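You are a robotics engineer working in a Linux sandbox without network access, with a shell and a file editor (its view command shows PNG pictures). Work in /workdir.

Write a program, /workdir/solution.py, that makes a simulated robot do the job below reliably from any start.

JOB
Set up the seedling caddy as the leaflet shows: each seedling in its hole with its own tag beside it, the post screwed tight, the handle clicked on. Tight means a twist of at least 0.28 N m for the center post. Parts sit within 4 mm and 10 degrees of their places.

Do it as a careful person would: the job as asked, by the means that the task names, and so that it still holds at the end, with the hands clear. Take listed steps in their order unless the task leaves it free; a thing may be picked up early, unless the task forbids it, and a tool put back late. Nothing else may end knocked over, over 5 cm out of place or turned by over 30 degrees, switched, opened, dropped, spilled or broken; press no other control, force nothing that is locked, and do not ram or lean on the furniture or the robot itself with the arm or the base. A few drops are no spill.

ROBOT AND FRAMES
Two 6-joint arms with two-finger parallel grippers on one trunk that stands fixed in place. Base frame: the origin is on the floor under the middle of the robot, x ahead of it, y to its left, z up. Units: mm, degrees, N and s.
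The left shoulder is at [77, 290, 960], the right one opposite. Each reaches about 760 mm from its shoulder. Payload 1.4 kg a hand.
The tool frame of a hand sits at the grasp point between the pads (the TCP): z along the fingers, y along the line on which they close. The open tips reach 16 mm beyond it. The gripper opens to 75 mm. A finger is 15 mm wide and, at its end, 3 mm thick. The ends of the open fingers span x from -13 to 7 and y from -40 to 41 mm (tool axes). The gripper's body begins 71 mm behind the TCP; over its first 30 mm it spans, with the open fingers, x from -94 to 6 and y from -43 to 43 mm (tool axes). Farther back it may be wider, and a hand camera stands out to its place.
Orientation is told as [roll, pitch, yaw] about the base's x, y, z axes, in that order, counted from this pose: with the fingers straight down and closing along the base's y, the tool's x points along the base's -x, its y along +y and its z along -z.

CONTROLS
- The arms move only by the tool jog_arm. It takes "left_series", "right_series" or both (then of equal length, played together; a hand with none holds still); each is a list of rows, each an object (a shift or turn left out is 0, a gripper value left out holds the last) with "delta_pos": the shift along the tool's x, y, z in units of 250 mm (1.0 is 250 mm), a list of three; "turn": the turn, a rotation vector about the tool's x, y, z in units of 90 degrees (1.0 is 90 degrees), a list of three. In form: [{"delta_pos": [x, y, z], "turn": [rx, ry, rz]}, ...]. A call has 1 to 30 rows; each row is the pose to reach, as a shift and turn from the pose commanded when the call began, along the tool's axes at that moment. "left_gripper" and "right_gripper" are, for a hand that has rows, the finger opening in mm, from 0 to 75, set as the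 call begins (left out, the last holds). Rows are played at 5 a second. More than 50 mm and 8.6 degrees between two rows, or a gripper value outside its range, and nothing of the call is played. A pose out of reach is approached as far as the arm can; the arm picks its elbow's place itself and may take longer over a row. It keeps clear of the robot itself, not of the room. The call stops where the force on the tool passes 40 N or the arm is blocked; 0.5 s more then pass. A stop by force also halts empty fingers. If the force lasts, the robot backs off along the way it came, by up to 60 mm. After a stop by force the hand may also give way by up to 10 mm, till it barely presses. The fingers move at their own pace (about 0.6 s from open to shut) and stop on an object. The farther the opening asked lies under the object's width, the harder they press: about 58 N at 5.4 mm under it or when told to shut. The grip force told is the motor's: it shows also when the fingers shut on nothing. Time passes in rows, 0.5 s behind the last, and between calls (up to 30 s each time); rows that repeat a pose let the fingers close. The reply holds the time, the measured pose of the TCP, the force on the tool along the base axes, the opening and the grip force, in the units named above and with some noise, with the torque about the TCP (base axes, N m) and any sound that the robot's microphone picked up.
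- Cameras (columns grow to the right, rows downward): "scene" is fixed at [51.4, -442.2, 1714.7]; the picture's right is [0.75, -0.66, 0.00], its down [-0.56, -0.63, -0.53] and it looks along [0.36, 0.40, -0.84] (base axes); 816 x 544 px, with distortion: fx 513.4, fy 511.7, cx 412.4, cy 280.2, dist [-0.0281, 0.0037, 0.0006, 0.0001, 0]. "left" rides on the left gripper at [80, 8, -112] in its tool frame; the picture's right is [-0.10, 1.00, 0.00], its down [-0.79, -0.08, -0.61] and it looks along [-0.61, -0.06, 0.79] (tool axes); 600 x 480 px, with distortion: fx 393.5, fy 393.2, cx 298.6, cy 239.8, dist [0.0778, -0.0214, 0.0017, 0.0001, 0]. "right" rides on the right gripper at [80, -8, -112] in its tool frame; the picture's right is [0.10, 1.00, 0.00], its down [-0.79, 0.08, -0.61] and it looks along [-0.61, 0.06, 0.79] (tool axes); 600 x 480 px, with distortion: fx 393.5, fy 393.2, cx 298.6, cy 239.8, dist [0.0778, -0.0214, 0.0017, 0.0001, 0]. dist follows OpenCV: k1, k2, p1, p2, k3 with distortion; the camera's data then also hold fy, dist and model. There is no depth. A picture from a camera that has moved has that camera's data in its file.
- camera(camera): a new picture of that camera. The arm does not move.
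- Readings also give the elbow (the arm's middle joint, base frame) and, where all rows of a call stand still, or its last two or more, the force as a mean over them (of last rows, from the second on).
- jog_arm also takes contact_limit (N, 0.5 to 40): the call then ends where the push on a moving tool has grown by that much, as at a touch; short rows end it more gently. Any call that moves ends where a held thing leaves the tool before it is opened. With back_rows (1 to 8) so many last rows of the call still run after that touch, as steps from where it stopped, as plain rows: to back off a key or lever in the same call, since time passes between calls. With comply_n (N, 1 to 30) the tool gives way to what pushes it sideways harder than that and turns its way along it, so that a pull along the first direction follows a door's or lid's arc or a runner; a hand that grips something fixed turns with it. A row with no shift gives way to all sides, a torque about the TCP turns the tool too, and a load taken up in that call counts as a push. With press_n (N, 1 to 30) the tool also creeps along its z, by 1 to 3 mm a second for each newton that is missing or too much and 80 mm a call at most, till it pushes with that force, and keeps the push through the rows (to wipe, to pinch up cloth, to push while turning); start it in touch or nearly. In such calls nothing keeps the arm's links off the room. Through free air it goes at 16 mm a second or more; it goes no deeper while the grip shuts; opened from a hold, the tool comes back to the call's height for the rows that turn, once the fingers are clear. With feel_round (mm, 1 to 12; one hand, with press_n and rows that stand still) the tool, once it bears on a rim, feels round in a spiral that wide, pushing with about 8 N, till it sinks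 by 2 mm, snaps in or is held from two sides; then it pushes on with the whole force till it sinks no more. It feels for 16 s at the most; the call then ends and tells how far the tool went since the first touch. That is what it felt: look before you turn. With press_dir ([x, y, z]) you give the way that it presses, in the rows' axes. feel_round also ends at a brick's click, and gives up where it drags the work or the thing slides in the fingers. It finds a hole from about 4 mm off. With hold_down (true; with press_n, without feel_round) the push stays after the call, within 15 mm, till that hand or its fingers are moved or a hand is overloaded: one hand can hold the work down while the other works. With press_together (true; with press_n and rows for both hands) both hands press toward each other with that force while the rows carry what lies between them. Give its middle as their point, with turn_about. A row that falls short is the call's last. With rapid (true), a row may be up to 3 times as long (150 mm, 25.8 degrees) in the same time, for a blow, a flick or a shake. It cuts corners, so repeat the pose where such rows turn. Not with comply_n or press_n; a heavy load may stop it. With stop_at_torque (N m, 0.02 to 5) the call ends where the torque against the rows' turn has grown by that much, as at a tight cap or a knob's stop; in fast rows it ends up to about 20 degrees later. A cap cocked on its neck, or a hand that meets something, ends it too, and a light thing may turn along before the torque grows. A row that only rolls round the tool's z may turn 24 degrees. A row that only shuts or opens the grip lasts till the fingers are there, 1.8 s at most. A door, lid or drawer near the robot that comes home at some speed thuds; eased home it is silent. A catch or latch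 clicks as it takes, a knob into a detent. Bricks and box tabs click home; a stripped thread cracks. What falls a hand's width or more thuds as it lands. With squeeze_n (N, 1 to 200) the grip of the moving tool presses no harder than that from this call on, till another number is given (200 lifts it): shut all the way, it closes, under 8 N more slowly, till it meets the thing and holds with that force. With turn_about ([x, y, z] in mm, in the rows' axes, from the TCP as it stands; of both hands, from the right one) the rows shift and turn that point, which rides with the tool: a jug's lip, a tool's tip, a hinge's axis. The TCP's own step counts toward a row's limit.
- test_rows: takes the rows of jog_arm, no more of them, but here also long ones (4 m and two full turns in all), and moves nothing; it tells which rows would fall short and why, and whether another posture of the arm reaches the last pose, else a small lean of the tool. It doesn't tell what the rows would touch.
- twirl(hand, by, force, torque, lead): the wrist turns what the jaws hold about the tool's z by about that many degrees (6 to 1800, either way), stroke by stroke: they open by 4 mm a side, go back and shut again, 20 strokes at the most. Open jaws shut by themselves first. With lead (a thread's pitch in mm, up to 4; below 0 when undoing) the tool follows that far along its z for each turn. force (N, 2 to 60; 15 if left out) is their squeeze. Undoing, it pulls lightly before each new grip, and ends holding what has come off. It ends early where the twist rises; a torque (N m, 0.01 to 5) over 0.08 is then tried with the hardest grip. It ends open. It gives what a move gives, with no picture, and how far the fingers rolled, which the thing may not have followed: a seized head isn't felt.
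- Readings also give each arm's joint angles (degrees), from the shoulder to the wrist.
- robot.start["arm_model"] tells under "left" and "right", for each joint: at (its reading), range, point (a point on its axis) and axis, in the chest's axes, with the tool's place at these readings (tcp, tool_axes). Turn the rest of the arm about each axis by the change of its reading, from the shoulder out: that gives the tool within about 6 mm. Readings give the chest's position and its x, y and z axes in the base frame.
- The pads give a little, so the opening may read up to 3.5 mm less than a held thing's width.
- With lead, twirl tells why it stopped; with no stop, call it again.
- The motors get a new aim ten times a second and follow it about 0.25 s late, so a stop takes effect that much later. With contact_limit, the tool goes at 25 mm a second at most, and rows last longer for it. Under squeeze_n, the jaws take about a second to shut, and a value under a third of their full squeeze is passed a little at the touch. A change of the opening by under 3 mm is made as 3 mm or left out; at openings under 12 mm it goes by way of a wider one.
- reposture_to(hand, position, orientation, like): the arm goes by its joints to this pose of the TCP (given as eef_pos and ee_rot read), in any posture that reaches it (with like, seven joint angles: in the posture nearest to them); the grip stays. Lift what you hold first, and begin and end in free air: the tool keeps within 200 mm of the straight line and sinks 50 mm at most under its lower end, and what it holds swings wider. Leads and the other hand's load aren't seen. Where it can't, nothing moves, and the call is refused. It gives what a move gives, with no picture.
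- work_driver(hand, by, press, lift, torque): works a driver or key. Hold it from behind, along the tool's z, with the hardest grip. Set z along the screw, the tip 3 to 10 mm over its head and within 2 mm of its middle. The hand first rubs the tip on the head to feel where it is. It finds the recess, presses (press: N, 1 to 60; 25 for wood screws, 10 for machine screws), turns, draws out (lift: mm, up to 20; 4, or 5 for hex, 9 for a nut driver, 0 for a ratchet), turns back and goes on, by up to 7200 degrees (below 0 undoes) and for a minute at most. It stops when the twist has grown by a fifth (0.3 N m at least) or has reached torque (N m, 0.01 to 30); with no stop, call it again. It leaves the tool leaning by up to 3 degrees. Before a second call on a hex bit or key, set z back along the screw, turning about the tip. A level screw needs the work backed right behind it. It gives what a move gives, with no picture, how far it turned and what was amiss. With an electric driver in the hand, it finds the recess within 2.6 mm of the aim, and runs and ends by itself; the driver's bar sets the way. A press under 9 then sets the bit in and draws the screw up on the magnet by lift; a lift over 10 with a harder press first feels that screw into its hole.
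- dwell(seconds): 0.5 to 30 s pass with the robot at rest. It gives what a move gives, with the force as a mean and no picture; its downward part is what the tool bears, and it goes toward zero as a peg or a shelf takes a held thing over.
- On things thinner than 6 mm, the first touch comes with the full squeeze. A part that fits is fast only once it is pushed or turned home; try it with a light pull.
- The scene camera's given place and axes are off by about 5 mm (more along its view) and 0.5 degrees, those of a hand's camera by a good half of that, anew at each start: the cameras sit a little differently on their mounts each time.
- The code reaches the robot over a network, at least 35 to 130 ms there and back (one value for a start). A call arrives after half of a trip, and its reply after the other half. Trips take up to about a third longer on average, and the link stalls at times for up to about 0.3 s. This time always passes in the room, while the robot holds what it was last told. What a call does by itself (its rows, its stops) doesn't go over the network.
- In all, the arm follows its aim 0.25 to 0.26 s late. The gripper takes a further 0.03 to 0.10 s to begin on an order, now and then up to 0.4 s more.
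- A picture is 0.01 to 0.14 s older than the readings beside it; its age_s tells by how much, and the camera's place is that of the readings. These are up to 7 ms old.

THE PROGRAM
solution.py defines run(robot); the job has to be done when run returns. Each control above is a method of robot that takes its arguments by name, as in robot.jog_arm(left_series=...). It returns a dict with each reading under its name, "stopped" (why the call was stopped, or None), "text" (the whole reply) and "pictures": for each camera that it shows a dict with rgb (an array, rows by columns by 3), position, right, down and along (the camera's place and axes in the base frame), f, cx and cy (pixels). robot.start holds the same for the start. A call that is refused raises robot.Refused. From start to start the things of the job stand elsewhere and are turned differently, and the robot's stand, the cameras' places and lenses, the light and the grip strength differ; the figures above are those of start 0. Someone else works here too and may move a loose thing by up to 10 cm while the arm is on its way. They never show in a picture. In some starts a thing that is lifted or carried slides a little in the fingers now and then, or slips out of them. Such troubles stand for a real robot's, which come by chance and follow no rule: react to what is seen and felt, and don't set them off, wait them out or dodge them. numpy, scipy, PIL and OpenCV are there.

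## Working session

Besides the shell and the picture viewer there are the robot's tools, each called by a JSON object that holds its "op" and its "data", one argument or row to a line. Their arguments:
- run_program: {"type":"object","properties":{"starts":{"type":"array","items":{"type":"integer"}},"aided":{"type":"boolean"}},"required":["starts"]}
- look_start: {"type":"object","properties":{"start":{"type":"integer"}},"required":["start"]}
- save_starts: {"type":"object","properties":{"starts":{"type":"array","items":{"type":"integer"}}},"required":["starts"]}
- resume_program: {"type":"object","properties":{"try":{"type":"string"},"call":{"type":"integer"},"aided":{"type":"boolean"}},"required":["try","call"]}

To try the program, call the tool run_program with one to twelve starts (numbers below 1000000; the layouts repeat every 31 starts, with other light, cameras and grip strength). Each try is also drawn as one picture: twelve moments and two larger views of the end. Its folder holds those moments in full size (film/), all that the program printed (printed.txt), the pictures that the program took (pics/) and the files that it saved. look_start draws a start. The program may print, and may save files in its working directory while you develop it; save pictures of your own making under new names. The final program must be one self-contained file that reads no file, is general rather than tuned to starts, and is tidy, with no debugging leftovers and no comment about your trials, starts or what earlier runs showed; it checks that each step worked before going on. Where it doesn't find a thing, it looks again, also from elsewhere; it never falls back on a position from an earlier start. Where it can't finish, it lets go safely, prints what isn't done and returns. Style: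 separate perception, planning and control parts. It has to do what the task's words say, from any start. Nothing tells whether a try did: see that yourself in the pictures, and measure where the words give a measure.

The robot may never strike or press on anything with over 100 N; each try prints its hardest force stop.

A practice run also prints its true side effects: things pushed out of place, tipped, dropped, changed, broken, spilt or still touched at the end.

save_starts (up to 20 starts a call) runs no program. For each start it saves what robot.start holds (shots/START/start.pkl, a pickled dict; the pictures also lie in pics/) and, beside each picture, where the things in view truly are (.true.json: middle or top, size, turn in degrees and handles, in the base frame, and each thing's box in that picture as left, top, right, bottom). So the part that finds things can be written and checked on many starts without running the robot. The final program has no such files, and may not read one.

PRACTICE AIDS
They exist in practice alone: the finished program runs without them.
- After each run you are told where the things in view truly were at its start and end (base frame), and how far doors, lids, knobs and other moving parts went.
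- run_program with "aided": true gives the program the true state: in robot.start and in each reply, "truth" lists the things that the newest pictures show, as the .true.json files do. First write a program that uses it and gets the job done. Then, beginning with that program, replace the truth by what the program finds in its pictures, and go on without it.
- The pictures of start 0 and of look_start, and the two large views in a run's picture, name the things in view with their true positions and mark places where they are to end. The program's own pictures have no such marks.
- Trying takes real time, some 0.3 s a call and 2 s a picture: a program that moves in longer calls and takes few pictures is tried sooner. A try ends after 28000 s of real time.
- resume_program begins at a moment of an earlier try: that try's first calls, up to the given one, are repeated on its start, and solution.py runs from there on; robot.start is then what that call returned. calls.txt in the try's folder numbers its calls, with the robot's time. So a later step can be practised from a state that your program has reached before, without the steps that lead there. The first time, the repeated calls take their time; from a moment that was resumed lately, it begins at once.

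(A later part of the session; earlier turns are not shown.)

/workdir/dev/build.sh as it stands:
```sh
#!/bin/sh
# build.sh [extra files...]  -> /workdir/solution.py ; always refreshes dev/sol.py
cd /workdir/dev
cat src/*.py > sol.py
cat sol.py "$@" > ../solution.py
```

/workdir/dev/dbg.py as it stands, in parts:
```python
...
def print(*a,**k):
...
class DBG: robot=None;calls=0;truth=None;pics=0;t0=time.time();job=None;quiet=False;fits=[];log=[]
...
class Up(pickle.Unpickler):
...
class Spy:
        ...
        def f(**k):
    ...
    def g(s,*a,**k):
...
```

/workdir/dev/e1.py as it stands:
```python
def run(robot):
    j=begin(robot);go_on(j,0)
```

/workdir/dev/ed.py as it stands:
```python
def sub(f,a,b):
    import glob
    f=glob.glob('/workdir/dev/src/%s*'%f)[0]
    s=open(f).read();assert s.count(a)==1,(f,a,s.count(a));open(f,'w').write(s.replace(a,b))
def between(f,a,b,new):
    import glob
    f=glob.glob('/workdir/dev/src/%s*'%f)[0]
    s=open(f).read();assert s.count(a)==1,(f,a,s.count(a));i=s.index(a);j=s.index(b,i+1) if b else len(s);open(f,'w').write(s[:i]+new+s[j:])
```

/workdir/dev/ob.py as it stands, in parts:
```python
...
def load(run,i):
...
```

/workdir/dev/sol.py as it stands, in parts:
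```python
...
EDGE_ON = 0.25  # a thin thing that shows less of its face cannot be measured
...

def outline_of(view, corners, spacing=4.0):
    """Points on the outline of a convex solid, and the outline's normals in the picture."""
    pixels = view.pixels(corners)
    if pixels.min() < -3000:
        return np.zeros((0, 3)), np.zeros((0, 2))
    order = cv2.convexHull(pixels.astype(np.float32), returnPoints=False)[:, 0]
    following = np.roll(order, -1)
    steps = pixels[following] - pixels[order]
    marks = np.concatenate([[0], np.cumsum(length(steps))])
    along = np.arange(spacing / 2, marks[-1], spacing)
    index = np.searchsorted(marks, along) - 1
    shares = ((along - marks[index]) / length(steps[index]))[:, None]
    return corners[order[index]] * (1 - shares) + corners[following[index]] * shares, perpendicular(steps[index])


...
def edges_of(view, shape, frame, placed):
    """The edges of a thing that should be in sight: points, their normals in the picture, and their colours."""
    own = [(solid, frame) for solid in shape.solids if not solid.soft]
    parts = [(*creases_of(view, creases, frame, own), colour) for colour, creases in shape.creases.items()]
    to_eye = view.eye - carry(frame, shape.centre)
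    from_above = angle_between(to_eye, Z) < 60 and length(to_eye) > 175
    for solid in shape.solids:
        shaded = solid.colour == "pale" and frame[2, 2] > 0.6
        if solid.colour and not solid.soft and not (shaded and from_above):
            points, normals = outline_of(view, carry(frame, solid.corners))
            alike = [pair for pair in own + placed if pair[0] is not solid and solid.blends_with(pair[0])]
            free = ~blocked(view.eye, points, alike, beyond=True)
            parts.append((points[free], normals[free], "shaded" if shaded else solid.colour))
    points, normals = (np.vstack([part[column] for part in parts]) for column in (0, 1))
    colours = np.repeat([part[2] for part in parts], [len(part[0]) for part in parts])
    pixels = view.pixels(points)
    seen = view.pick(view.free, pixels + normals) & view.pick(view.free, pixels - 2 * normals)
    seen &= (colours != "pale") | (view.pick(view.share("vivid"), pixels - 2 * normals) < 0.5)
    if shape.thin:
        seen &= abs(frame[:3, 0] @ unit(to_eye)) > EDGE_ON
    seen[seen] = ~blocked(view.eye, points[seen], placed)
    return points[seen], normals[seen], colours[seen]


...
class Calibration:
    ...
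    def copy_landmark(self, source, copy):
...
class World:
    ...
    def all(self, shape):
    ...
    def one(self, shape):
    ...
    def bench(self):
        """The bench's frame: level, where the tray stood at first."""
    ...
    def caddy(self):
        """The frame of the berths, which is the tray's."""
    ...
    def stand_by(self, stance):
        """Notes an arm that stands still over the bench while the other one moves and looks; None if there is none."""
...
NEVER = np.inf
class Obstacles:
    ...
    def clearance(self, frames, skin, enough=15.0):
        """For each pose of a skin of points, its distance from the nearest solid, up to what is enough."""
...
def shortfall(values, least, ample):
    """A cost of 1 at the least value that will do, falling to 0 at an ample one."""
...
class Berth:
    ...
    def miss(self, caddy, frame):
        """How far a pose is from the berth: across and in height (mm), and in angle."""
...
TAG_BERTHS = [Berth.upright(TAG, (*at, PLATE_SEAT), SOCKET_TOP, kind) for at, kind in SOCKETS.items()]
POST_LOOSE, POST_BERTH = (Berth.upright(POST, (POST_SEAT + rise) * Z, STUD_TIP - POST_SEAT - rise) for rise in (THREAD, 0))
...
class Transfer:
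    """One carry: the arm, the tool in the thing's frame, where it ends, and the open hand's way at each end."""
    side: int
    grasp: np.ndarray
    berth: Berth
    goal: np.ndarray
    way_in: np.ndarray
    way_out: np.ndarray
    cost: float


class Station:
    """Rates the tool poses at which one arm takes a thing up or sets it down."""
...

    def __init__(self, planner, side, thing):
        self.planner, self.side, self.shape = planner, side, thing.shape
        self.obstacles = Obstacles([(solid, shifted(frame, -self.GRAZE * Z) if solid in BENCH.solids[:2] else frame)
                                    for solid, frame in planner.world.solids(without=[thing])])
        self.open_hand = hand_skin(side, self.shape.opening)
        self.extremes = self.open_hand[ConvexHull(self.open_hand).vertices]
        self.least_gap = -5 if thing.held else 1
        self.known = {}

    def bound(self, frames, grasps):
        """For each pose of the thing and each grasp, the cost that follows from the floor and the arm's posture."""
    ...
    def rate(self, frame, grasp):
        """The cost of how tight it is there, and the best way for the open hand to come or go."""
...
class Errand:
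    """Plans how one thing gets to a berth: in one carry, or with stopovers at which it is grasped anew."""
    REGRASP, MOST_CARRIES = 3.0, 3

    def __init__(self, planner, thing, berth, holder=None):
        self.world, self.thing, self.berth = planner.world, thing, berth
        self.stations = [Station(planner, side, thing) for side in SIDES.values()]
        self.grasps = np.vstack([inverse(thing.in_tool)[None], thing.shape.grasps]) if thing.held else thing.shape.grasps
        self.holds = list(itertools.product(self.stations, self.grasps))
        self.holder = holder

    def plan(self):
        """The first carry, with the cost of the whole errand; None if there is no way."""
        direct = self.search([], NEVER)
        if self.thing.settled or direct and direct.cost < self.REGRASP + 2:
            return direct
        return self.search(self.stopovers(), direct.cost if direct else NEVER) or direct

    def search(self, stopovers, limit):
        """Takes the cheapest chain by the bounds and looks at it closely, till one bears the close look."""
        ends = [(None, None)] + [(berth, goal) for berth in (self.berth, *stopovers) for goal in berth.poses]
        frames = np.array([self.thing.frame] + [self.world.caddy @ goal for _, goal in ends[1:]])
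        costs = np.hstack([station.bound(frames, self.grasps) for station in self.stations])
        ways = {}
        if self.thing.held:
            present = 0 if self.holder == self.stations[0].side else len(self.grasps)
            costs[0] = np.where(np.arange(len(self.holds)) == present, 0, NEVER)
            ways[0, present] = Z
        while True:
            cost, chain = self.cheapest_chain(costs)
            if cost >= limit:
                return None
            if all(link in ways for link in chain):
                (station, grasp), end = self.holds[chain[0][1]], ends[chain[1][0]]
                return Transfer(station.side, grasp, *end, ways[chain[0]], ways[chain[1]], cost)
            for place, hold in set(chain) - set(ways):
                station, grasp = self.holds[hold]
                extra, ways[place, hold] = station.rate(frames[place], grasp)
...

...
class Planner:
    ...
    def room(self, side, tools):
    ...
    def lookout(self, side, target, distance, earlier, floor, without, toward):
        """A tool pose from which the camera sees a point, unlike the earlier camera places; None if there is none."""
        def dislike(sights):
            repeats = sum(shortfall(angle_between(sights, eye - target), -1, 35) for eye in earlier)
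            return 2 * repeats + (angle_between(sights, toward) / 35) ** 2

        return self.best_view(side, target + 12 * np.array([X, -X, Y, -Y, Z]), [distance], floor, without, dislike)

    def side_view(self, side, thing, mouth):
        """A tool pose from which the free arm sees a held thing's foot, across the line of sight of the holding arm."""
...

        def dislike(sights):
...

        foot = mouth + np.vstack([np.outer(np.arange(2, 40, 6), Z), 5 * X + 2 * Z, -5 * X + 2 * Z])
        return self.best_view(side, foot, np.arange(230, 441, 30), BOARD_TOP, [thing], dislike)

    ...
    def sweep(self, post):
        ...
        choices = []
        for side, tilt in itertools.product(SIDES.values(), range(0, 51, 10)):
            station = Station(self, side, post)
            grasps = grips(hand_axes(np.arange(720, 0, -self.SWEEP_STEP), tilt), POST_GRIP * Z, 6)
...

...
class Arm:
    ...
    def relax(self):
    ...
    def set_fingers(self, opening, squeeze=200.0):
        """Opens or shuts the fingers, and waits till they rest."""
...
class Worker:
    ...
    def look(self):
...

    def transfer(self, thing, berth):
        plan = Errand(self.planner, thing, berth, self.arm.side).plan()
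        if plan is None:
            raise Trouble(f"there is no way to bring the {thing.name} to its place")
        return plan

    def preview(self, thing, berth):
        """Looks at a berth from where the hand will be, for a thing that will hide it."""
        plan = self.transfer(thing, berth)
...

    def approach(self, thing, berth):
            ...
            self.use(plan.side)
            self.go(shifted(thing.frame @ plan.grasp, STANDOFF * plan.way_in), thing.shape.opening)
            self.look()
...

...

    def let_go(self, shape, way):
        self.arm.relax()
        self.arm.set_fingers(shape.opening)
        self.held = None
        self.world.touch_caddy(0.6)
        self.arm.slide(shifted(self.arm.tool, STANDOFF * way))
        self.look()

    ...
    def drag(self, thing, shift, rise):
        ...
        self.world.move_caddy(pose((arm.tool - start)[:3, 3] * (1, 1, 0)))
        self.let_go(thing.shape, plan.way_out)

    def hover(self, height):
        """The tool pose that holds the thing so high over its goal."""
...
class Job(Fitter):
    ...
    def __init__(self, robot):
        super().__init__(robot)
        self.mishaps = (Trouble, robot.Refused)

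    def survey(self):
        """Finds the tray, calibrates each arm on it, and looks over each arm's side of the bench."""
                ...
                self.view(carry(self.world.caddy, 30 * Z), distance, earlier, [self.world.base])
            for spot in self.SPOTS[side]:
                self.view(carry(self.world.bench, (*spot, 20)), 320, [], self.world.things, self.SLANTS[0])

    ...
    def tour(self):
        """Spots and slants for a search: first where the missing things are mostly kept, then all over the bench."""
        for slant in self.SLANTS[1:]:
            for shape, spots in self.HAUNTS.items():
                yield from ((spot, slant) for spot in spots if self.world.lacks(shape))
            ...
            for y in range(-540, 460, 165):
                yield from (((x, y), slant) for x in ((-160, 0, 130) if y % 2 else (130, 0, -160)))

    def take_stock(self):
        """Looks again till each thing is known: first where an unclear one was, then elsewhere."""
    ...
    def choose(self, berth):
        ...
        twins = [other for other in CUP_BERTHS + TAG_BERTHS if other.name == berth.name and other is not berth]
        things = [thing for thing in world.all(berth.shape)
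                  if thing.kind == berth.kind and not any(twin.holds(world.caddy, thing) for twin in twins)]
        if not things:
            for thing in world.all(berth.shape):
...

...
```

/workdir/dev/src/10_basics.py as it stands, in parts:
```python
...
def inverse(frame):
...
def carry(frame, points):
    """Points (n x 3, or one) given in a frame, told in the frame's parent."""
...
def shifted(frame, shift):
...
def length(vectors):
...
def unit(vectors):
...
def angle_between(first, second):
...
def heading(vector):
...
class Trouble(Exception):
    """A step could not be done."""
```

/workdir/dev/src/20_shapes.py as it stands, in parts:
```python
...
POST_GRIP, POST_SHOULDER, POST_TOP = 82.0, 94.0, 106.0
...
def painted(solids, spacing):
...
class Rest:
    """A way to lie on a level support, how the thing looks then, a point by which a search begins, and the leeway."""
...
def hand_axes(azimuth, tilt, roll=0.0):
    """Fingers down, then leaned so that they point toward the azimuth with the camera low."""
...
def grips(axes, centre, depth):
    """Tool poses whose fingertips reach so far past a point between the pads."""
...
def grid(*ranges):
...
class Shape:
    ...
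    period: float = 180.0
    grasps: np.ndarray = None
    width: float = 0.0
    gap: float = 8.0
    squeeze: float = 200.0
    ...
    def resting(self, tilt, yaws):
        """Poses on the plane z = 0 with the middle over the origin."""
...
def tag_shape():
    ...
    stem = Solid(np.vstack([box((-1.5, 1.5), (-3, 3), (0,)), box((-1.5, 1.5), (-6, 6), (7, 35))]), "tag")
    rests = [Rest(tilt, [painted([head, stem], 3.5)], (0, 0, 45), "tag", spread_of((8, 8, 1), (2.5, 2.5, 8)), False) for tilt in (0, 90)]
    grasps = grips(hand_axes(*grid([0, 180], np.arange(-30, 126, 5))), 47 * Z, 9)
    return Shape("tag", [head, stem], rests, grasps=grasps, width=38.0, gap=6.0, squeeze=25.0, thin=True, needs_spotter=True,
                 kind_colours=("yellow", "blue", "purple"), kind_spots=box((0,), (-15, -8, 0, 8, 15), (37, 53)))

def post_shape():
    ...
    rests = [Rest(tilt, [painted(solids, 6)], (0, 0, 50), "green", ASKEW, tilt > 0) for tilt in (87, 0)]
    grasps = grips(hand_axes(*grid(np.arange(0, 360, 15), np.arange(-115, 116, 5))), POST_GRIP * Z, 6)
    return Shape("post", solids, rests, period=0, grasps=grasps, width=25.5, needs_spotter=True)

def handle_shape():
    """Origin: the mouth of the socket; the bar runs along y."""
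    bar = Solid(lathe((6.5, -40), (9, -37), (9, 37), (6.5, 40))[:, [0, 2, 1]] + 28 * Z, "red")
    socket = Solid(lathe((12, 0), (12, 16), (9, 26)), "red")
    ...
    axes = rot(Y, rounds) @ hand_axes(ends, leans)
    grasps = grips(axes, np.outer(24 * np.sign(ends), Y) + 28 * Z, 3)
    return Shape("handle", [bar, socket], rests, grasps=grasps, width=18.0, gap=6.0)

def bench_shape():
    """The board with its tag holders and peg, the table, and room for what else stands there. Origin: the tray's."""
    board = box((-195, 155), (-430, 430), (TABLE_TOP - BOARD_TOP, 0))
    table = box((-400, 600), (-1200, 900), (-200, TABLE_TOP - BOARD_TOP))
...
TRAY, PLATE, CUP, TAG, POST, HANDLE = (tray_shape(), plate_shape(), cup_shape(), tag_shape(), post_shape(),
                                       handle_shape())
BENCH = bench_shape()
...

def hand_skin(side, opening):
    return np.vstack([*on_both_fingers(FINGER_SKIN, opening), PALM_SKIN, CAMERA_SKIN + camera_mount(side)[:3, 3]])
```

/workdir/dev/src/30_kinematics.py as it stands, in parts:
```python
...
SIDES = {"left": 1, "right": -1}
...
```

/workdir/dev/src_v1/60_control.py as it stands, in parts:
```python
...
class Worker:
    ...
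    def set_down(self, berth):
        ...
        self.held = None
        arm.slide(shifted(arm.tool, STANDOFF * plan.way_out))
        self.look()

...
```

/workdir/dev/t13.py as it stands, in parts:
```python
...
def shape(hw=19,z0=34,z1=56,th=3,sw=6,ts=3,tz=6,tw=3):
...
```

View /workdir/v/m.png

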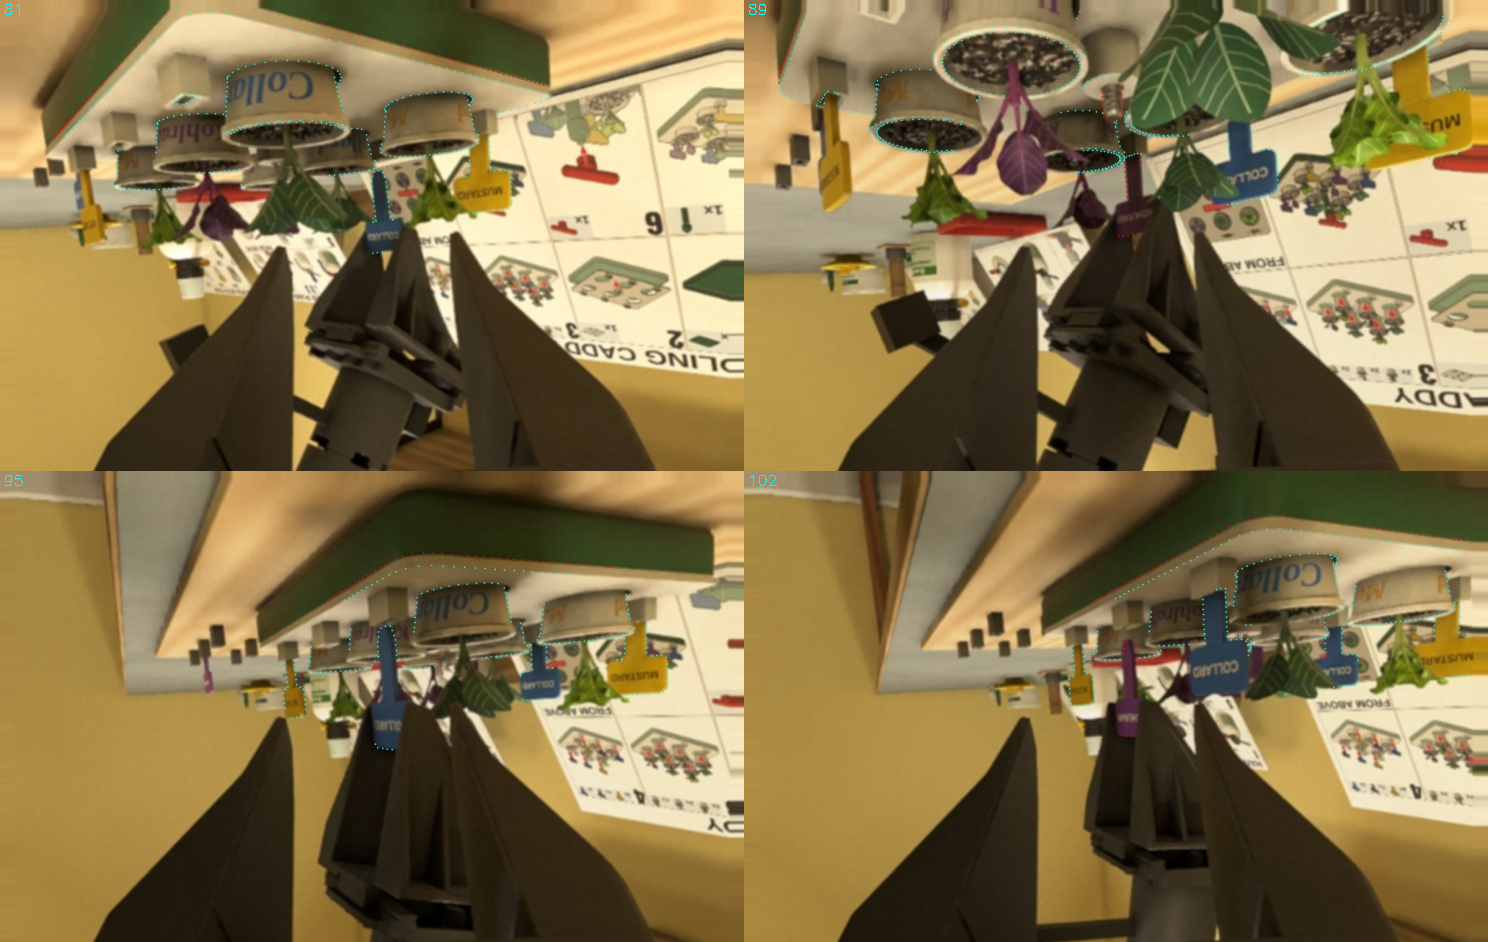

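```bash
cd /workdir/dev; cat > /tmp/p2.py <<'E'
from ed import *
between('50_',"        def dislike(sights):\n            costs = 4 *","        foot = mouth",'''        def dislike(sights):
            costs = 4 * (unit(sights) @ own_sight) ** 2 + ((length(sights) - 200) / 130) ** 2
            costs += ((angle_between(sights, Z) - 55) / 15) ** 2
            face_on = np.abs(unit(sights) @ thing.frame[:3, 0])
            return costs + (shortfall(face_on, EDGE_ON + 0.05, 0.4) + 6 * face_on ** 2 if thing.shape.thin else 0)

''')
sub('40_',"def outline_of(view, corners, spacing=4.0):","def outline_of(view, corners, spacing):")
sub('40_',"outline_of(view, carry(frame, solid.corners))","outline_of(view, carry(frame, solid.corners), 2.5 if slim else 4.0)")
sub('40_',"    for solid in shape.solids:\n        shaded","    slim = shape.thin and abs(frame[:3, 0] @ unit(to_eye)) < 0.6\n    for solid in shape.solids:\n        shaded")
between('70_',"        things = [thing for thing in world.all(berth.shape)\n","        if not things:",'''        things = [thing for thing in world.all(berth.shape) if thing.kind == berth.kind]
        for twin in twins:
            gaps = [twin.miss(world.caddy, thing.frame)[0] for thing in things]
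            if min(gaps, default=NEVER) < 20:
                things.pop(np.argmin(gaps))
''')
sub('70_',"            for spot in self.SPOTS[side]:\n","            self.world.calibration.copy_landmark(TRAY, BENCH)\n            for spot in self.SPOTS[side]:\n")
sub('70_',"        self.mishaps = (Trouble, robot.Refused)\n","        self.mishaps = (Trouble, robot.Refused)\n        self.tours_in_vain = 0\n")
sub('70_','''        for slant in self.SLANTS[1:]:
            for shape, spots''','''        if self.tours_in_vain >= 2:
            return
        for slant in self.SLANTS[1:]:
            for shape, spots''')
sub('70_',"(130, 0, -160)))\n","(130, 0, -160)))\n        self.tours_in_vain += 1\n")
E
PYTHONPATH=. python3 /tmp/p2.py; ./build.sh dbg.py e1.py; cat t7.py; grep -n "post" ../runs/030_start83/printed.txt | head -12 | cut -c1-200
```

```text
from t6 import *
def show(w,p,start):
    a=angle_between((start@p.grasp)[:3,2],-Z);g=w.caddy@p.goal@p.grasp;b=angle_between(g[:3,2],-Z)
    return '%s%.1f(%d,%d)'%('LR'[p.side<0],p.cost,a,b)
def do(w,t,berth):
    out=[]
    for i in range(3):
        p=Errand(Planner(w),t,berth).plan()
        if p is None: out.append('NONE');break
        out.append(show(w,p,t.frame));t.frame=w.caddy@p.goal
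        if p.berth is berth: break
    t.frame=w.caddy@berth.poses[0];t.settled=True
    return '>'.join(out)
def fillall(w,group,out):
    for b in group:
        c=[t for t in w.all(b.shape) if t.kind==b.kind and not t.settled]
        if not c: out.append('?');continue
        twin=[o for o in group if o.kind==b.kind and o is not b]
        t=(max if not twin or b.poses[0,1,3]>twin[0].poses[0,1,3] else min)(c,key=lambda t:t.frame[1,3])
        out.append(do(w,t,b))
    out.append('|')
def drag(w,t,shift,out):
    p=Errand(Planner(w),t,Berth(t.shape,(inverse(w.caddy)@shifted(t.frame,shift))[None])).plan()
    out.append('drag '+(show(w,p,t.frame) if p else 'NONE'));w.move_caddy(pose(shift))
if __name__=='__main__':
  for k in map(int,sys.argv[1:]) if sys.argv[1:] else range(31):
    t0=time.time();w=truth_world(k);out=[]
    fillall(w,[PLATE_BERTH],out);w.cover()
    pull=45*(w.caddy[0,3]>530)
    if pull: drag(w,w.base,-pull*X,out)
    for group in (CUP_BERTHS,TAG_BERTHS,[POST_LOOSE]): fillall(w,group,out)
    side,run=Planner(w).sweep(w.one(POST));out.append('sweep %s %d tilt %d'%('LR'[side<0],6*len(run)-6,angle_between(run[0,:3,2],-Z)))
    drag(w,w.one(POST),(pull or 6)*X,out)
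    fillall(w,[HANDLE_LOOSE],out)
    side,tool=Planner(w).push(carry(w.one(HANDLE).frame,HANDLE_TOP*Z),[w.one(HANDLE)]);out.append('push %s %d'%('LR'[side<0],angle_between(tool[:3,2],-Z)))
    print(k,LAY[k]['tray'],' '.join(out),'%.0fs'%(time.time()-t0),flush=True)
31:    post seen [-236.81  216.65    4.14] yaw 156.8 tilt 85.6 true [-187.  228.   10.] yaw -113.0 tilt 82 err [ 1.78  0.07 -1.79]
208:STEP 15 screw the post tight t=576 real 752
209:Trouble: there is no way to bring the post to its place
210:Trouble: there is no way to bring the post to its place
211:Trouble: there is no way to bring the post to its place
212:Trouble: there is no way to bring the post to its place
213:Trouble: there is no way to bring the post to its place
214:Trouble: there is no way to bring the post to its place
215:Trouble: there is no way to bring the post to its place
216:Trouble: there is no way to bring the post to its place
217:FAILED screw the post tight
232:    post UNSEEN [-236.81  216.65    4.16] yaw 157.0 tilt 85.6 true [-187.  228.   10.] yaw -113.0 tilt 82 err [ 1.78  0.06 -1.77]
```

```bash
cd /workdir/dev; cat t6.py | head -30; cat ob.py | head -30; cat > t32.py <<'E'
from ob import *
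import glob
class R: 
    class Refused(Exception): pass
DBG.robot=R
c,j,_=Up(open('/workdir/runs/030_start83/mark_s15.pkl','rb')).load()
w=j.world;w.stand_by(None);t=w.one(POST)
print(t.frame,w.bench[:3,3],[ (x.name,x.middle) for x in w.all(HANDLE)])
for side in (1,-1):
    st=Station(j.planner,side,t);b=st.bound(t.frame[None],POST.grasps)[0];ok=np.flatnonzero(b<NEVER);print(side,len(ok))
    for i in ok[np.argsort(b[ok])][:40]:
        tool=t.frame@POST.grasps[i]
        print(i,'%.1f'%b[i],'tilt %.0f az %.0f'%(angle_between(tool[:3,2],-Z),heading(tool[:3,2])),'x',tool[:3,0],'clear %.1f'%st.obstacles.clearance(tool,st.open_hand,12.),st.rate(t.frame,POST.grasps[i])[0],j.planner.room(side,tool).round())
E
python3 t32.py | cut -c1-160 | head -60
```

```text
from vis import *
LAY=pickle.load(open('layouts.pkl','rb'))
def truth_world(k,flip=0):
    w=World();T=pose((*LAY[k]['tray'],750));w.things.append(Thing(TRAY,T,np.eye(6)));w.put(w.things[0],T,np.eye(6))
    for t in LAY[k]['things']:
        sh={'plate':PLATE,'seedling':CUP,'tag':TAG,'post':POST,'handle':HANDLE}.get(t['name'].split()[-1])
        if not sh: continue
        R=truthR(t,sh,flip);c={PLATE:3.5,CUP:44,TAG:28,POST:53,HANDLE:18.5}[sh]
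        th=Thing(sh,pose(np.array(t['centre'])-c*R[:,2],R),np.eye(6))
        if t['tilt']==0: th.frame[2,3]=761 if sh is PLATE else 750
        if sh.kind_colours: th.votes[KINDS.index(t['name'].split()[0])]=5
        w.things.append(th)
    return w
def truthR(t,sh,flip=0):
    if sh is PLATE or sh is TAG: return rot(Z,t['yaw']+90)
    if sh is HANDLE: return rot(Z,t['yaw']+90)@rot(Y,-t['tilt'])
    if sh is CUP: return rot(Z,90)@rot(Y,-t['tilt'])
    return rot(Z,t['yaw']+180*flip)@rot(Y,-t['tilt'])
import glob,sys
exec(open('/workdir/dev/sol.py').read()+open('/workdir/dev/dbg.py').read().replace('Observer.observe=observe',''))
from mont import mont
def load(run,i):
    f=glob.glob('/workdir/runs/%s*/obs_%03d.pkl'%(run,i))[0]
    w,pic,st,truth=Up(open(f,'rb')).load();DBG.truth=truth;DBG.fits=[]
    return w,pic,st
def replay(run,i):
    w,pic,st=load(run,i);v=View(pic);o=Observer(w,v,st);o.observe();return w,v,o
def base_img(v):
    im=np.clip(v.rgb,0,255).astype(np.uint8).copy();im[~v.free]//=2;im[~v.free,2]+=40;return im
def zoomfit(v,P,N,colour,size=700,z=None,reach=4,gain=1):
    u=v.pixels(P);lo=np.maximum(u.min(0)-12,0).astype(int);hi=np.minimum(u.max(0)+12,v.size).astype(int)
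    z=z or min(8,size/max(hi-lo))
    im=cv2.resize(np.clip(v.rgb*gain,0,255).astype(np.uint8)[lo[1]:hi[1],lo[0]:hi[0]],None,fx=z,fy=z,interpolation=cv2.INTER_CUBIC)
    o,f=nearest_edges(v,u,N,np.full(len(u),float(reach)),colour)
    for a,n,oo,ff in zip(u,N,o,f):
        c=tuple(np.round((a-lo+.5)*z-.5).astype(int).tolist())
        cv2.circle(im,c,2,(0,255,255) if ff and abs(oo)<1.2 else (255,0,255) if ff else (255,0,0),-1)
        if ff: cv2.line(im,c,tuple(np.round((a+n*oo-lo+.5)*z-.5).astype(int).tolist()),(255,255,255),1)
    return im
def zoom(w,v,t,**k): return zoomfit(v,*edges_of(v,t.shape,t.frame,w.solids([t])),**k)
```

```bash
cd /workdir/dev; rm -f log.txt; echo "print=builtins.print" >> ob.py; python3 t32.py | cut -c1-160 | head -40
```

```text
[[ -0.09   0.22   0.97 181.73]
 [  0.04  -0.97   0.22 248.53]
 [  1.     0.05   0.08 754.16]
 [  0.     0.     0.     1.  ]] [419.71  33.17 750.  ] [('handle', array([234.09, 342.34, 761.57]))]
1 56
604 0.0 tilt 3 az -88 x [-0.98 -0.22  0.01] clear -1.1 inf 35.0
605 0.0 tilt 5 az -23 x [-0.97 -0.22 -0.08] clear -3.9 inf 30.0
603 0.0 tilt 6 az -138 x [-0.97 -0.21  0.1 ] clear -1.3 inf 40.0
606 0.0 tilt 10 az -6 x [-0.96 -0.22 -0.16] clear -11.5 inf 25.0
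602 0.0 tilt 11 az -151 x [-0.96 -0.2   0.18] clear -1.2 inf 44.0
651 0.1 tilt 12 az 106 x [-0.97 -0.24  0.01] clear -1.3 inf 40.0
652 0.1 tilt 13 az 83 x [-0.97 -0.22 -0.08] clear -0.9 inf 36.0
650 0.1 tilt 13 az 129 x [-0.96 -0.25  0.09] clear -0.9 inf 45.0
607 0.1 tilt 15 az 1 x [-0.94 -0.22 -0.25] clear -19.3 inf 20.0
653 0.1 tilt 15 az 64 x [-0.97 -0.2  -0.16] clear -10.0 inf 32.0
649 0.1 tilt 16 az 146 x [-0.95 -0.27  0.18] clear -0.5 inf 47.0
601 0.1 tilt 16 az -156 x [-0.94 -0.19  0.27] clear -1.1 inf 48.0
654 0.1 tilt 19 az 52 x [-0.95 -0.18 -0.25] clear -19.9 inf 27.0
648 0.2 tilt 19 az 157 x [-0.92 -0.28  0.26] clear -1.2 inf 42.0
557 0.2 tilt 18 az -80 x [-0.98 -0.19  0.01] clear -3.0 inf 32.0
600 0.2 tilt 21 az -159 x [-0.92 -0.18  0.35] clear -1.3 inf 43.0
655 0.2 tilt 23 az 44 x [-0.93 -0.16 -0.33] clear -28.9 inf 23.0
558 0.2 tilt 19 az -64 x [-0.97 -0.22 -0.08] clear -10.7 inf 27.0
647 0.2 tilt 24 az 165 x [-0.89 -0.29  0.34] clear -1.1 inf 37.0
556 0.2 tilt 19 az -95 x [-0.98 -0.17  0.09] clear -1.6 inf 37.0
599 0.3 tilt 26 az -161 x [-0.89 -0.17  0.43] clear -1.5 inf 37.0
559 0.3 tilt 20 az -50 x [-0.96 -0.24 -0.16] clear -19.1 inf 22.0
656 0.3 tilt 27 az 38 x [-0.9  -0.13 -0.41] clear -37.6 inf 19.0
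646 0.3 tilt 28 az 170 x [-0.86 -0.3   0.42] clear -0.6 inf 32.0
555 0.4 tilt 21 az -109 x [-0.98 -0.14  0.17] clear -1.6 inf 42.0
608 0.4 tilt 20 az 4 x [-0.92 -0.22 -0.33] clear -30.1 inf 15.0
598 0.4 tilt 31 az -162 x [-0.85 -0.16  0.51] clear -1.8 inf 32.0
645 0.5 tilt 32 az 175 x [-0.81 -0.31  0.5 ] clear -0.2 inf 28.0
554 0.5 tilt 24 az -120 x [-0.96 -0.11  0.25] clear -1.4 inf 48.0
597 0.5 tilt 36 az -163 x [-0.8  -0.15  0.58] clear -2.0 inf 26.0
560 0.6 tilt 23 az -39 x [-0.93 -0.27 -0.24] clear -28.2 inf 17.0
553 0.7 tilt 27 az -129 x [-0.94 -0.08  0.33] clear -0.8 inf 44.0
644 0.7 tilt 37 az 178 x [-0.76 -0.31  0.57] clear -0.2 inf 23.0
657 0.7 tilt 32 az 34 x [-0.87 -0.11 -0.48] clear -44.8 inf 15.0
596 0.8 tilt 41 az -164 x [-0.75 -0.13  0.65] clear -2.1 inf 21.0
```

```bash
cd /workdir/dev; cat > /tmp/p3.py <<'E'
from ed import *
sub('20_',"    grasps: np.ndarray = None\n","    grasps: np.ndarray = None\n    spare_grasps: tuple = ()\n")
sub('20_',"    rests = [Rest(tilt, [painted([head, stem], 3.5)]","    rests = [Rest(tilt, [painted([head, stem], 3.5)]")
sub('20_','''    return Shape("tag", [head, stem], rests, grasps=grasps,''','''    shallow = grips(hand_axes(*grid([0, 180], np.r_[-140:-39:5, 40:141:5])), 47 * Z, 3)
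    return Shape("tag", [head, stem], rests, grasps=grasps, spare_grasps=(shallow,),''')
between('20_',"    grasps = grips(hand_axes(*grid(np.arange(0, 360, 15), np.arange(-115","\n\ndef handle_shape",'''    axes = hand_axes(*grid(np.arange(0, 360, 15), np.arange(-115, 116, 5)))
    grasps, *spares = (grips(axes, (POST_GRIP + along) * Z, 6) for along in (0, -7, 7))
    return Shape("post", solids, rests, period=0, grasps=grasps, spare_grasps=spares, width=25.5, needs_spotter=True)
''')
between('20_',"    grasps = grips(axes, np.outer(24","\n\ndef bench_shape",'''    grasps, *spares = (grips(axes, np.outer(along * np.sign(ends), Y) + 28 * Z, 3) for along in (24, 32))
    return Shape("handle", [bar, socket], rests, grasps=grasps, spare_grasps=spares, width=18.0, gap=6.0)
''')
sub('50_',"    way_out: np.ndarray\n","    way_out: np.ndarray\n    opening: float\n")
sub('50_',"    def __init__(self, planner, side, thing):\n","    def __init__(self, planner, side, thing, opening):\n")
sub('50_',"hand_skin(side, self.shape.opening)\n        self.extremes","hand_skin(side, opening)\n        self.extremes")
between('50_','    """Plans how one thing gets to a berth',"        self.holds =",'''    """Plans how one thing gets to a berth: in one carry, or with stopovers at which it is grasped anew.

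    A makeshift errand also considers the spare grasps, and opens the fingers less.
    """
    REGRASP, MOST_CARRIES = 3.0, 3

    def __init__(self, planner, thing, berth, holder, makeshift=False):
        shape = thing.shape
        self.world, self.thing, self.berth = planner.world, thing, berth
        self.opening = shape.width + 9 if makeshift else shape.opening
        self.stations = [Station(planner, side, thing, self.opening) for side in SIDES.values()]
        present = [inverse(thing.in_tool)[None]] if thing.held else []
        self.grasps = np.vstack([*present, shape.grasps, *(shape.spare_grasps if makeshift else ())])
''')
sub('50_',"ways[chain[0]], ways[chain[1]], cost)","ways[chain[0]], ways[chain[1]], self.opening, cost)")
sub('50_',"station = Station(self, side, post)","station = Station(self, side, post, POST.opening)")
between('60_',"    def transfer(self, thing, berth):","    def preview",'''    def transfer(self, thing, berth):
        for makeshift in (False, True):
            plan = Errand(self.planner, thing, berth, self.arm.side, makeshift).plan()
            if plan:
                return plan
        raise Trouble(f"there is no way to bring the {thing.name} to its place")

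''')
sub('60_',"STANDOFF * plan.way_in), thing.shape.opening)","STANDOFF * plan.way_in), plan.opening)")
sub('60_','''    def let_go(self, shape, way):
        self.arm.relax()
        self.arm.set_fingers(shape.opening)''','''    def let_go(self, plan):
        self.arm.relax()
        self.arm.set_fingers(plan.opening)''')
sub('60_',"STANDOFF * way))\n        self.look()","STANDOFF * plan.way_out))\n        self.look()")
sub('60_',"        self.let_go(thing.shape, plan.way_out)\n\n    def hover","        self.let_go(plan)\n\n    def hover")
sub('60_',"        self.let_go(thing.shape, plan.way_out)\n","        self.let_go(plan)\n")
E
PYTHONPATH=. python3 /tmp/p3.py; ./build.sh dbg.py e1.py; cat > t32.py <<'E'
from ob import *
class R: 
    class Refused(Exception): pass
DBG.robot=R
c,j,_=Up(open('/workdir/runs/030_start83/mark_s15.pkl','rb')).load()
w=j.world;w.stand_by(None);t=w.one(POST)
def show(t,b):
    t0=time.time()
    try: p=j.transfer(t,b)
    except Trouble: return 'NONE %.0fs'%(time.time()-t0)
    a=angle_between((t.frame@p.grasp)[:3,2],-Z);g=w.caddy@p.goal@p.grasp
    return '%s%.1f(%d,%d)%s o%.0f %.0fs'%('LR'[p.side<0],p.cost,a,angle_between(g[:3,2],-Z),'' if p.berth is b else '*',p.opening,time.time()-t0)
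print(show(t,POST_LOOSE))
for run in ('030_start83','030_start69'):
  c,j,_=Up(open('/workdir/runs/%s/mark_s9.pkl'%run,'rb')).load();w=j.world;w.stand_by(None)
  t=[t for t in w.all(TAG) if t.kind=='collard'][0]
  for at in ((-60,-230,0),(0,-300,0),(-160,-60,0),(-220,-250,-10)):
    out=[]
    for yaw in range(0,360,45):
        t.frame=shifted(TAG.resting(90,float(yaw)),carry(w.bench,at));out.append(show(t,TAG_BERTHS[1]))
    print(at,' | '.join(out))
E
python3 t32.py
```

```text
L4.0(39,50) o34 3s
(-60, -230, 0) NONE 0s | NONE 0s | NONE 0s | NONE 0s | NONE 0s | NONE 0s | NONE 0s | NONE 0s
(0, -300, 0) NONE 0s | NONE 0s | NONE 0s | NONE 0s | NONE 0s | NONE 0s | NONE 0s | NONE 0s
(-160, -60, 0) NONE 0s | NONE 0s | NONE 0s | NONE 0s | NONE 0s | NONE 0s | NONE 0s | NONE 0s
(-220, -250, -10) NONE 0s | NONE 0s | NONE 0s | NONE 0s | NONE 0s | NONE 0s | NONE 0s | NONE 0s
(-60, -230, 0) NONE 0s | NONE 0s | NONE 0s | NONE 0s | NONE 0s | NONE 0s | NONE 0s | NONE 0s
(0, -300, 0) NONE 0s | NONE 0s | NONE 0s | NONE 0s | NONE 0s | NONE 0s | NONE 0s | NONE 0s
(-160, -60, 0) NONE 0s | NONE 0s | NONE 0s | NONE 0s | NONE 0s | NONE 0s | NONE 0s | NONE 0s
(-220, -250, -10) NONE 0s | NONE 0s | NONE 0s | NONE 0s | NONE 0s | NONE 0s | NONE 0s | NONE 0s
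```

```bash
cd /workdir/dev; cat > /tmp/p4.py <<'E'
from ed import *
sub('20_','''    shallow = grips(hand_axes(*grid([0, 180], np.r_[-140:-39:5, 40:141:5])), 47 * Z, 3)
''','''    # A tag that lies flat is pinched with the corner of the fingertips that touches the support.
    axes = hand_axes(*grid([0, 180], np.r_[-130:-44:5, 45:131:5]))
    below = np.sign(axes[:, 0, 2:])
    shallow = grips(axes, 47 * Z + 2.5 * below * X - 6.5 * np.tanh(6 * below * axes[:, 0, :1]) * axes[:, :, 0], 0)
''')
E
PYTHONPATH=. python3 /tmp/p4.py; ./build.sh dbg.py e1.py; python3 t32.py
```

```text
L4.0(39,50) o34 3s
(-60, -230, 0) NONE 0s | NONE 0s | NONE 0s | NONE 0s | NONE 0s | NONE 0s | NONE 0s | R11.2(44,44)* o47 0s
(0, -300, 0) R14.3(44,44)* o47 0s | R8.6(44,44)* o47 0s | R9.6(44,44)* o47 0s | NONE 0s | NONE 0s | NONE 0s | NONE 0s | NONE 0s
(-160, -60, 0) NONE 0s | NONE 0s | NONE 0s | NONE 0s | NONE 0s | NONE 0s | NONE 0s | NONE 0s
(-220, -250, -10) NONE 0s | NONE 0s | NONE 0s | NONE 0s | NONE 0s | NONE 0s | NONE 0s | NONE 0s
(-60, -230, 0) NONE 0s | NONE 0s | NONE 0s | NONE 0s | NONE 0s | NONE 0s | NONE 0s | NONE 0s
(0, -300, 0) NONE 0s | NONE 0s | R12.3(14,75)* o47 0s | NONE 0s | NONE 0s | NONE 0s | R10.1(19,70)* o47 0s | NONE 0s
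(-160, -60, 0) NONE 0s | NONE 0s | NONE 0s | NONE 0s | NONE 0s | NONE 0s | NONE 0s | R8.2(39,50)* o47 0s
(-220, -250, -10) NONE 0s | R11.8(39,50)* o47 0s | NONE 0s | NONE 0s | NONE 0s | NONE 0s | NONE 0s | R8.2(39,50)* o47 0s
```

{"op": "run_program", "data": {
  "starts": [94,105,117,107,95,100,114,99,103,123,111,109],
  "aided": true
}}

```text
start 94: the program crashed; ended at 81 s after 36 calls; force stops 0; side effects: none; picture: runs/033_start94/film.png
truly, at the start (base frame, mm): cup plate middle [594.0, 429.0, 764.0], turned -15.0 degrees; collard seedling middle [599.0, -111.0, 794.0], turned -100.0 degrees; collard tag middle [409.0, -280.0, 778.0], turned -90.0 degrees; kohlrabi seedling middle [473.0, -119.0, 794.0], turned 106.0 degrees; kohlrabi tag middle [359.0, -280.0, 778.0], turned -90.0 degrees; mustard seedling middle [599.0, -195.0, 795.0], turned -88.0 degrees; mustard tag middle [359.0, -110.0, 778.0], turned -90.0 degrees; mustard seedling middle [473.0, -307.0, 795.0], turned 134.0 degrees; mustard tag middle [409.0, -195.0, 778.0], turned -90.0 degrees; collard seedling middle [527.0, -216.0, 794.0], turned -170.0 degrees; collard tag middle [409.0, -110.0, 778.0], turned -90.0 degrees; kohlrabi seedling middle [577.0, -422.0, 764.0], turned 5.0 degrees; kohlrabi tag middle [359.0, -195.0, 778.0], turned -90.0 degrees; center post middle [356.0, 272.0, 762.0], turned -4.0 degrees; carry handle middle [376.0, 344.0, 761.0], turned -178.0 degrees; caddy board middle [494.0, 80.0, 754.0], turned -90.0 degrees
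truly, at the end (base frame, mm): cup plate middle [594.0, 429.0, 764.0], turned -15.0 degrees; collard seedling middle [599.0, -111.0, 794.0], turned -100.0 degrees; collard tag middle [409.0, -280.0, 778.0], turned -90.0 degrees; kohlrabi seedling middle [473.0, -119.0, 794.0], turned 106.0 degrees; kohlrabi tag middle [359.0, -280.0, 778.0], turned -90.0 degrees; mustard seedling middle [599.0, -195.0, 795.0], turned -88.0 degrees; mustard tag middle [359.0, -110.0, 778.0], turned -90.0 degrees; mustard seedling middle [473.0, -307.0, 795.0], turned 134.0 degrees; mustard tag middle [409.0, -195.0, 778.0], turned -90.0 degrees; collard seedling middle [527.0, -216.0, 794.0], turned -170.0 degrees; collard tag middle [409.0, -110.0, 778.0], turned -90.0 degrees; kohlrabi seedling middle [577.0, -422.0, 764.0], turned 5.0 degrees; kohlrabi tag middle [359.0, -195.0, 778.0], turned -90.0 degrees; center post middle [356.0, 272.0, 762.0], turned -4.0 degrees; carry handle middle [376.0, 344.0, 761.0], turned -178.0 degrees; caddy board middle [494.0, 80.0, 754.0], turned -90.0 degrees
Traceback (most recent call last):
  File "solution.py", line 2475, in run
    j=begin(robot);go_on(j,0)
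                   ~~~~~^^^^^
  File "solution.py", line 2465, in go_on
    if not j.persist(step): print('FAILED',name);break
           ~~~~~~~~~^^^^^^
  File "solution.py", line 2350, in persist
    step()
    ~~~~^^
  File "solution.py", line 2294, in lay_plate
    self.fill(PLATE_BERTH)
    ~~~~~~~~~^^^^^^^^^^^^^
  File "solution.py", line 2288, in fill
    self.preview(thing, berth)
    ~~~~~~~~~~~~^^^^^^^^^^^^^^
  File "solution.py", line 1909, in preview
    plan = self.transfer(thing, berth)
  File "solution.py", line 1902, in transfer
    plan = Errand(self.planner, thing, berth, self.arm.side, makeshift).plan()
           ~~~~~~^^^^^^^^^^^^^^^^^^^^^^^^^^^^^^^^^^^^^^^^^^^^^^^^^^^^^^
  File "solution.py", line 1481, in __init__
    self.grasps = np.vstack([*present, shape.grasps, *(shape.spare_grasps if makeshift else ())])
                            ^^^^^^^^^^^^^^^^^^^^^^^^^^^^^^^^^^^^^^^^^^^^^^^^^^^^^^^^^^^^^^^^^^^^
TypeError: Value after * must be an iterable, not float

start 105: the program crashed; ended at 74 s after 35 calls; force stops 0; side effects: none; picture: runs/033_start105/film.png
truly, at the start (base frame, mm): cup plate middle [594.0, 315.0, 764.0], turned -90.0 degrees; collard seedling middle [649.0, -161.0, 794.0], turned -100.0 degrees; collard tag middle [459.0, -330.0, 778.0], turned -90.0 degrees; kohlrabi seedling middle [520.0, -171.0, 794.0], turned 87.0 degrees; kohlrabi tag middle [409.0, -330.0, 778.0], turned -90.0 degrees; mustard seedling middle [646.0, -264.0, 795.0], turned 37.0 degrees; mustard tag middle [409.0, -160.0, 778.0], turned -90.0 degrees; mustard seedling middle [560.0, -365.0, 795.0], turned 147.0 degrees; mustard tag middle [459.0, -245.0, 778.0], turned -90.0 degrees; collard seedling middle [554.0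, -246.0, 794.0], turned -88.0 degrees; collard tag middle [459.0, -160.0, 778.0], turned -90.0 degrees; kohlrabi seedling middle [665.0, -364.0, 794.0], turned -97.0 degrees; kohlrabi tag middle [409.0, -245.0, 778.0], turned -90.0 degrees; center post middle [412.0, 262.0, 762.0], turned -177.0 degrees; carry handle middle [388.0, 401.0, 761.0], turned -4.0 degrees; caddy board middle [544.0, 30.0, 754.0], turned -90.0 degrees
truly, at the end (base frame, mm): cup plate middle [594.0, 315.0, 764.0], turned -90.0 degrees; collard seedling middle [649.0, -161.0, 794.0], turned -100.0 degrees; collard tag middle [459.0, -330.0, 778.0], turned -90.0 degrees; kohlrabi seedling middle [520.0, -171.0, 794.0], turned 87.0 degrees; kohlrabi tag middle [409.0, -330.0, 778.0], turned -90.0 degrees; mustard seedling middle [646.0, -264.0, 795.0], turned 37.0 degrees; mustard seedling middle [560.0, -365.0, 795.0], turned 147.0 degrees; mustard tag middle [459.0, -245.0, 778.0], turned -90.0 degrees; collard seedling middle [554.0, -246.0, 794.0], turned -88.0 degrees; kohlrabi seedling middle [665.0, -364.0, 794.0], turned -97.0 degrees; kohlrabi tag middle [409.0, -245.0, 778.0], turned -90.0 degrees; center post middle [412.0, 262.0, 762.0], turned -177.0 degrees; carry handle middle [388.0, 401.0, 761.0], turned -4.0 degrees; caddy board middle [544.0, 30.0, 754.0], turned -90.0 degrees; green drip tray middle [564.0, 30.0, 780.0], turned -90.0 degrees
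Traceback (most recent call last):
  File "solution.py", line 2475, in run
    j=begin(robot);go_on(j,0)
                   ~~~~~^^^^^
  File "solution.py", line 2465, in go_on
    if not j.persist(step): print('FAILED',name);break
           ~~~~~~~~~^^^^^^
  File "solution.py", line 2350, in persist
    step()
    ~~~~^^
  File "solution.py", line 2294, in lay_plate
    self.fill(PLATE_BERTH)
    ~~~~~~~~~^^^^^^^^^^^^^
  File "solution.py", line 2288, in fill
    self.preview(thing, berth)
    ~~~~~~~~~~~~^^^^^^^^^^^^^^
  File "solution.py", line 1909, in preview
    plan = self.transfer(thing, berth)
  File "solution.py", line 1902, in transfer
    plan = Errand(self.planner, thing, berth, self.arm.side, makeshift).plan()
           ~~~~~~^^^^^^^^^^^^^^^^^^^^^^^^^^^^^^^^^^^^^^^^^^^^^^^^^^^^^^
  File "solution.py", line 1481, in __init__
    self.grasps = np.vstack([*present, shape.grasps, *(shape.spare_grasps if makeshift else ())])
                            ^^^^^^^^^^^^^^^^^^^^^^^^^^^^^^^^^^^^^^^^^^^^^^^^^^^^^^^^^^^^^^^^^^^^
TypeError: Value after * must be an iterable, not float

start 117: the program crashed; ended at 75 s after 37 calls; force stops 0; side effects: none; picture: runs/033_start117/film.png
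truly, at the start (base frame, mm): cup plate middle [594.0, 365.0, 764.0], turned -90.0 degrees; collard seedling middle [649.0, -111.0, 794.0], turned -100.0 degrees; collard tag middle [459.0, -280.0, 778.0], turned -90.0 degrees; kohlrabi seedling middle [504.0, -92.0, 794.0], turned 77.0 degrees; kohlrabi tag middle [409.0, -280.0, 778.0], turned -90.0 degrees; mustard seedling middle [667.0, -222.0, 795.0], turned -101.0 degrees; mustard tag middle [409.0, -110.0, 778.0], turned -90.0 degrees; mustard seedling middle [522.0, -318.0, 795.0], turned 36.0 degrees; mustard tag middle [459.0, -195.0, 778.0], turned -90.0 degrees; collard seedling middle [531.0, -205.0, 794.0], turned 145.0 degrees; collard tag middle [459.0, -110.0, 778.0], turned -90.0 degrees; kohlrabi seedling middle [662.0, -419.0, 764.0], turned 179.0 degrees; kohlrabi tag middle [409.0, -195.0, 778.0], turned -90.0 degrees; center post middle [398.0, 301.0, 762.0], turned -128.0 degrees; carry handle middle [367.0, 446.0, 760.0], turned 52.0 degrees; caddy board middle [544.0, 80.0, 754.0], turned -90.0 degrees
truly, at the end (base frame, mm): cup plate middle [594.0, 365.0, 764.0], turned -90.0 degrees; collard seedling middle [649.0, -111.0, 794.0], turned -100.0 degrees; collard tag middle [459.0, -280.0, 778.0], turned -90.0 degrees; kohlrabi seedling middle [504.0, -92.0, 794.0], turned 77.0 degrees; kohlrabi tag middle [409.0, -280.0, 778.0], turned -90.0 degrees; mustard seedling middle [667.0, -222.0, 795.0], turned -101.0 degrees; mustard tag middle [409.0, -110.0, 778.0], turned -90.0 degrees; mustard seedling middle [522.0, -318.0, 795.0], turned 36.0 degrees; mustard tag middle [459.0, -195.0, 778.0], turned -90.0 degrees; collard seedling middle [531.0, -205.0, 794.0], turned 145.0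 degrees; collard tag middle [459.0, -110.0, 778.0], turned -90.0 degrees; kohlrabi seedling middle [662.0, -419.0, 764.0], turned 179.0 degrees; kohlrabi tag middle [409.0, -195.0, 778.0], turned -90.0 degrees; center post middle [398.0, 301.0, 762.0], turned -128.0 degrees; carry handle middle [367.0, 446.0, 760.0], turned 52.0 degrees; caddy board middle [544.0, 80.0, 754.0], turned -90.0 degrees
Traceback (most recent call last):
  File "solution.py", line 2475, in run
    j=begin(robot);go_on(j,0)
                   ~~~~~^^^^^
  File "solution.py", line 2465, in go_on
    if not j.persist(step): print('FAILED',name);break
           ~~~~~~~~~^^^^^^
  File "solution.py", line 2350, in persist
    step()
    ~~~~^^
  File "solution.py", line 2294, in lay_plate
    self.fill(PLATE_BERTH)
    ~~~~~~~~~^^^^^^^^^^^^^
  File "solution.py", line 2288, in fill
    self.preview(thing, berth)
    ~~~~~~~~~~~~^^^^^^^^^^^^^^
  File "solution.py", line 1909, in preview
    plan = self.transfer(thing, berth)
  File "solution.py", line 1902, in transfer
    plan = Errand(self.planner, thing, berth, self.arm.side, makeshift).plan()
           ~~~~~~^^^^^^^^^^^^^^^^^^^^^^^^^^^^^^^^^^^^^^^^^^^^^^^^^^^^^^
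  File "solution.py", line 1481, in __init__
    self.grasps = np.vstack([*present, shape.grasps, *(shape.spare_grasps if makeshift else ())])
                            ^^^^^^^^^^^^^^^^^^^^^^^^^^^^^^^^^^^^^^^^^^^^^^^^^^^^^^^^^^^^^^^^^^^^
TypeError: Value after * must be an iterable, not float

start 107: the program crashed; ended at 73 s after 35 calls; force stops 0; side effects: none; picture: runs/033_start107/film.png
truly, at the start (base frame, mm): cup plate middle [496.0, 446.0, 764.0], turned 95.0 degrees; collard seedling middle [549.0, -10.0, 794.0], turned -100.0 degrees; collard tag middle [359.0, -180.0, 778.0], turned -90.0 degrees; kohlrabi seedling middle [423.0, 9.0, 794.0], turned 77.0 degrees; kohlrabi tag middle [309.0, -180.0, 778.0], turned -90.0 degrees; mustard seedling middle [549.0, -95.0, 795.0], turned -88.0 degrees; mustard tag middle [309.0, -10.0, 778.0], turned -90.0 degrees; mustard seedling middle [453.0, -163.0, 795.0], turned 93.0 degrees; mustard tag middle [359.0, -95.0, 778.0], turned -90.0 degrees; collard seedling middle [454.0, -95.0, 794.0], turned -88.0 degrees; collard tag middle [359.0, -10.0, 778.0], turned -90.0 degrees; kohlrabi seedling middle [574.0, -169.0, 794.0], turned -143.0 degrees; kohlrabi tag middle [309.0, -95.0, 778.0], turned -90.0 degrees; center post middle [273.0, 371.0, 760.0], turned 167.0 degrees; carry handle middle [255.0, 510.0, 755.0], turned 64.0 degrees; caddy board middle [444.0, 180.0, 754.0], turned -90.0 degrees
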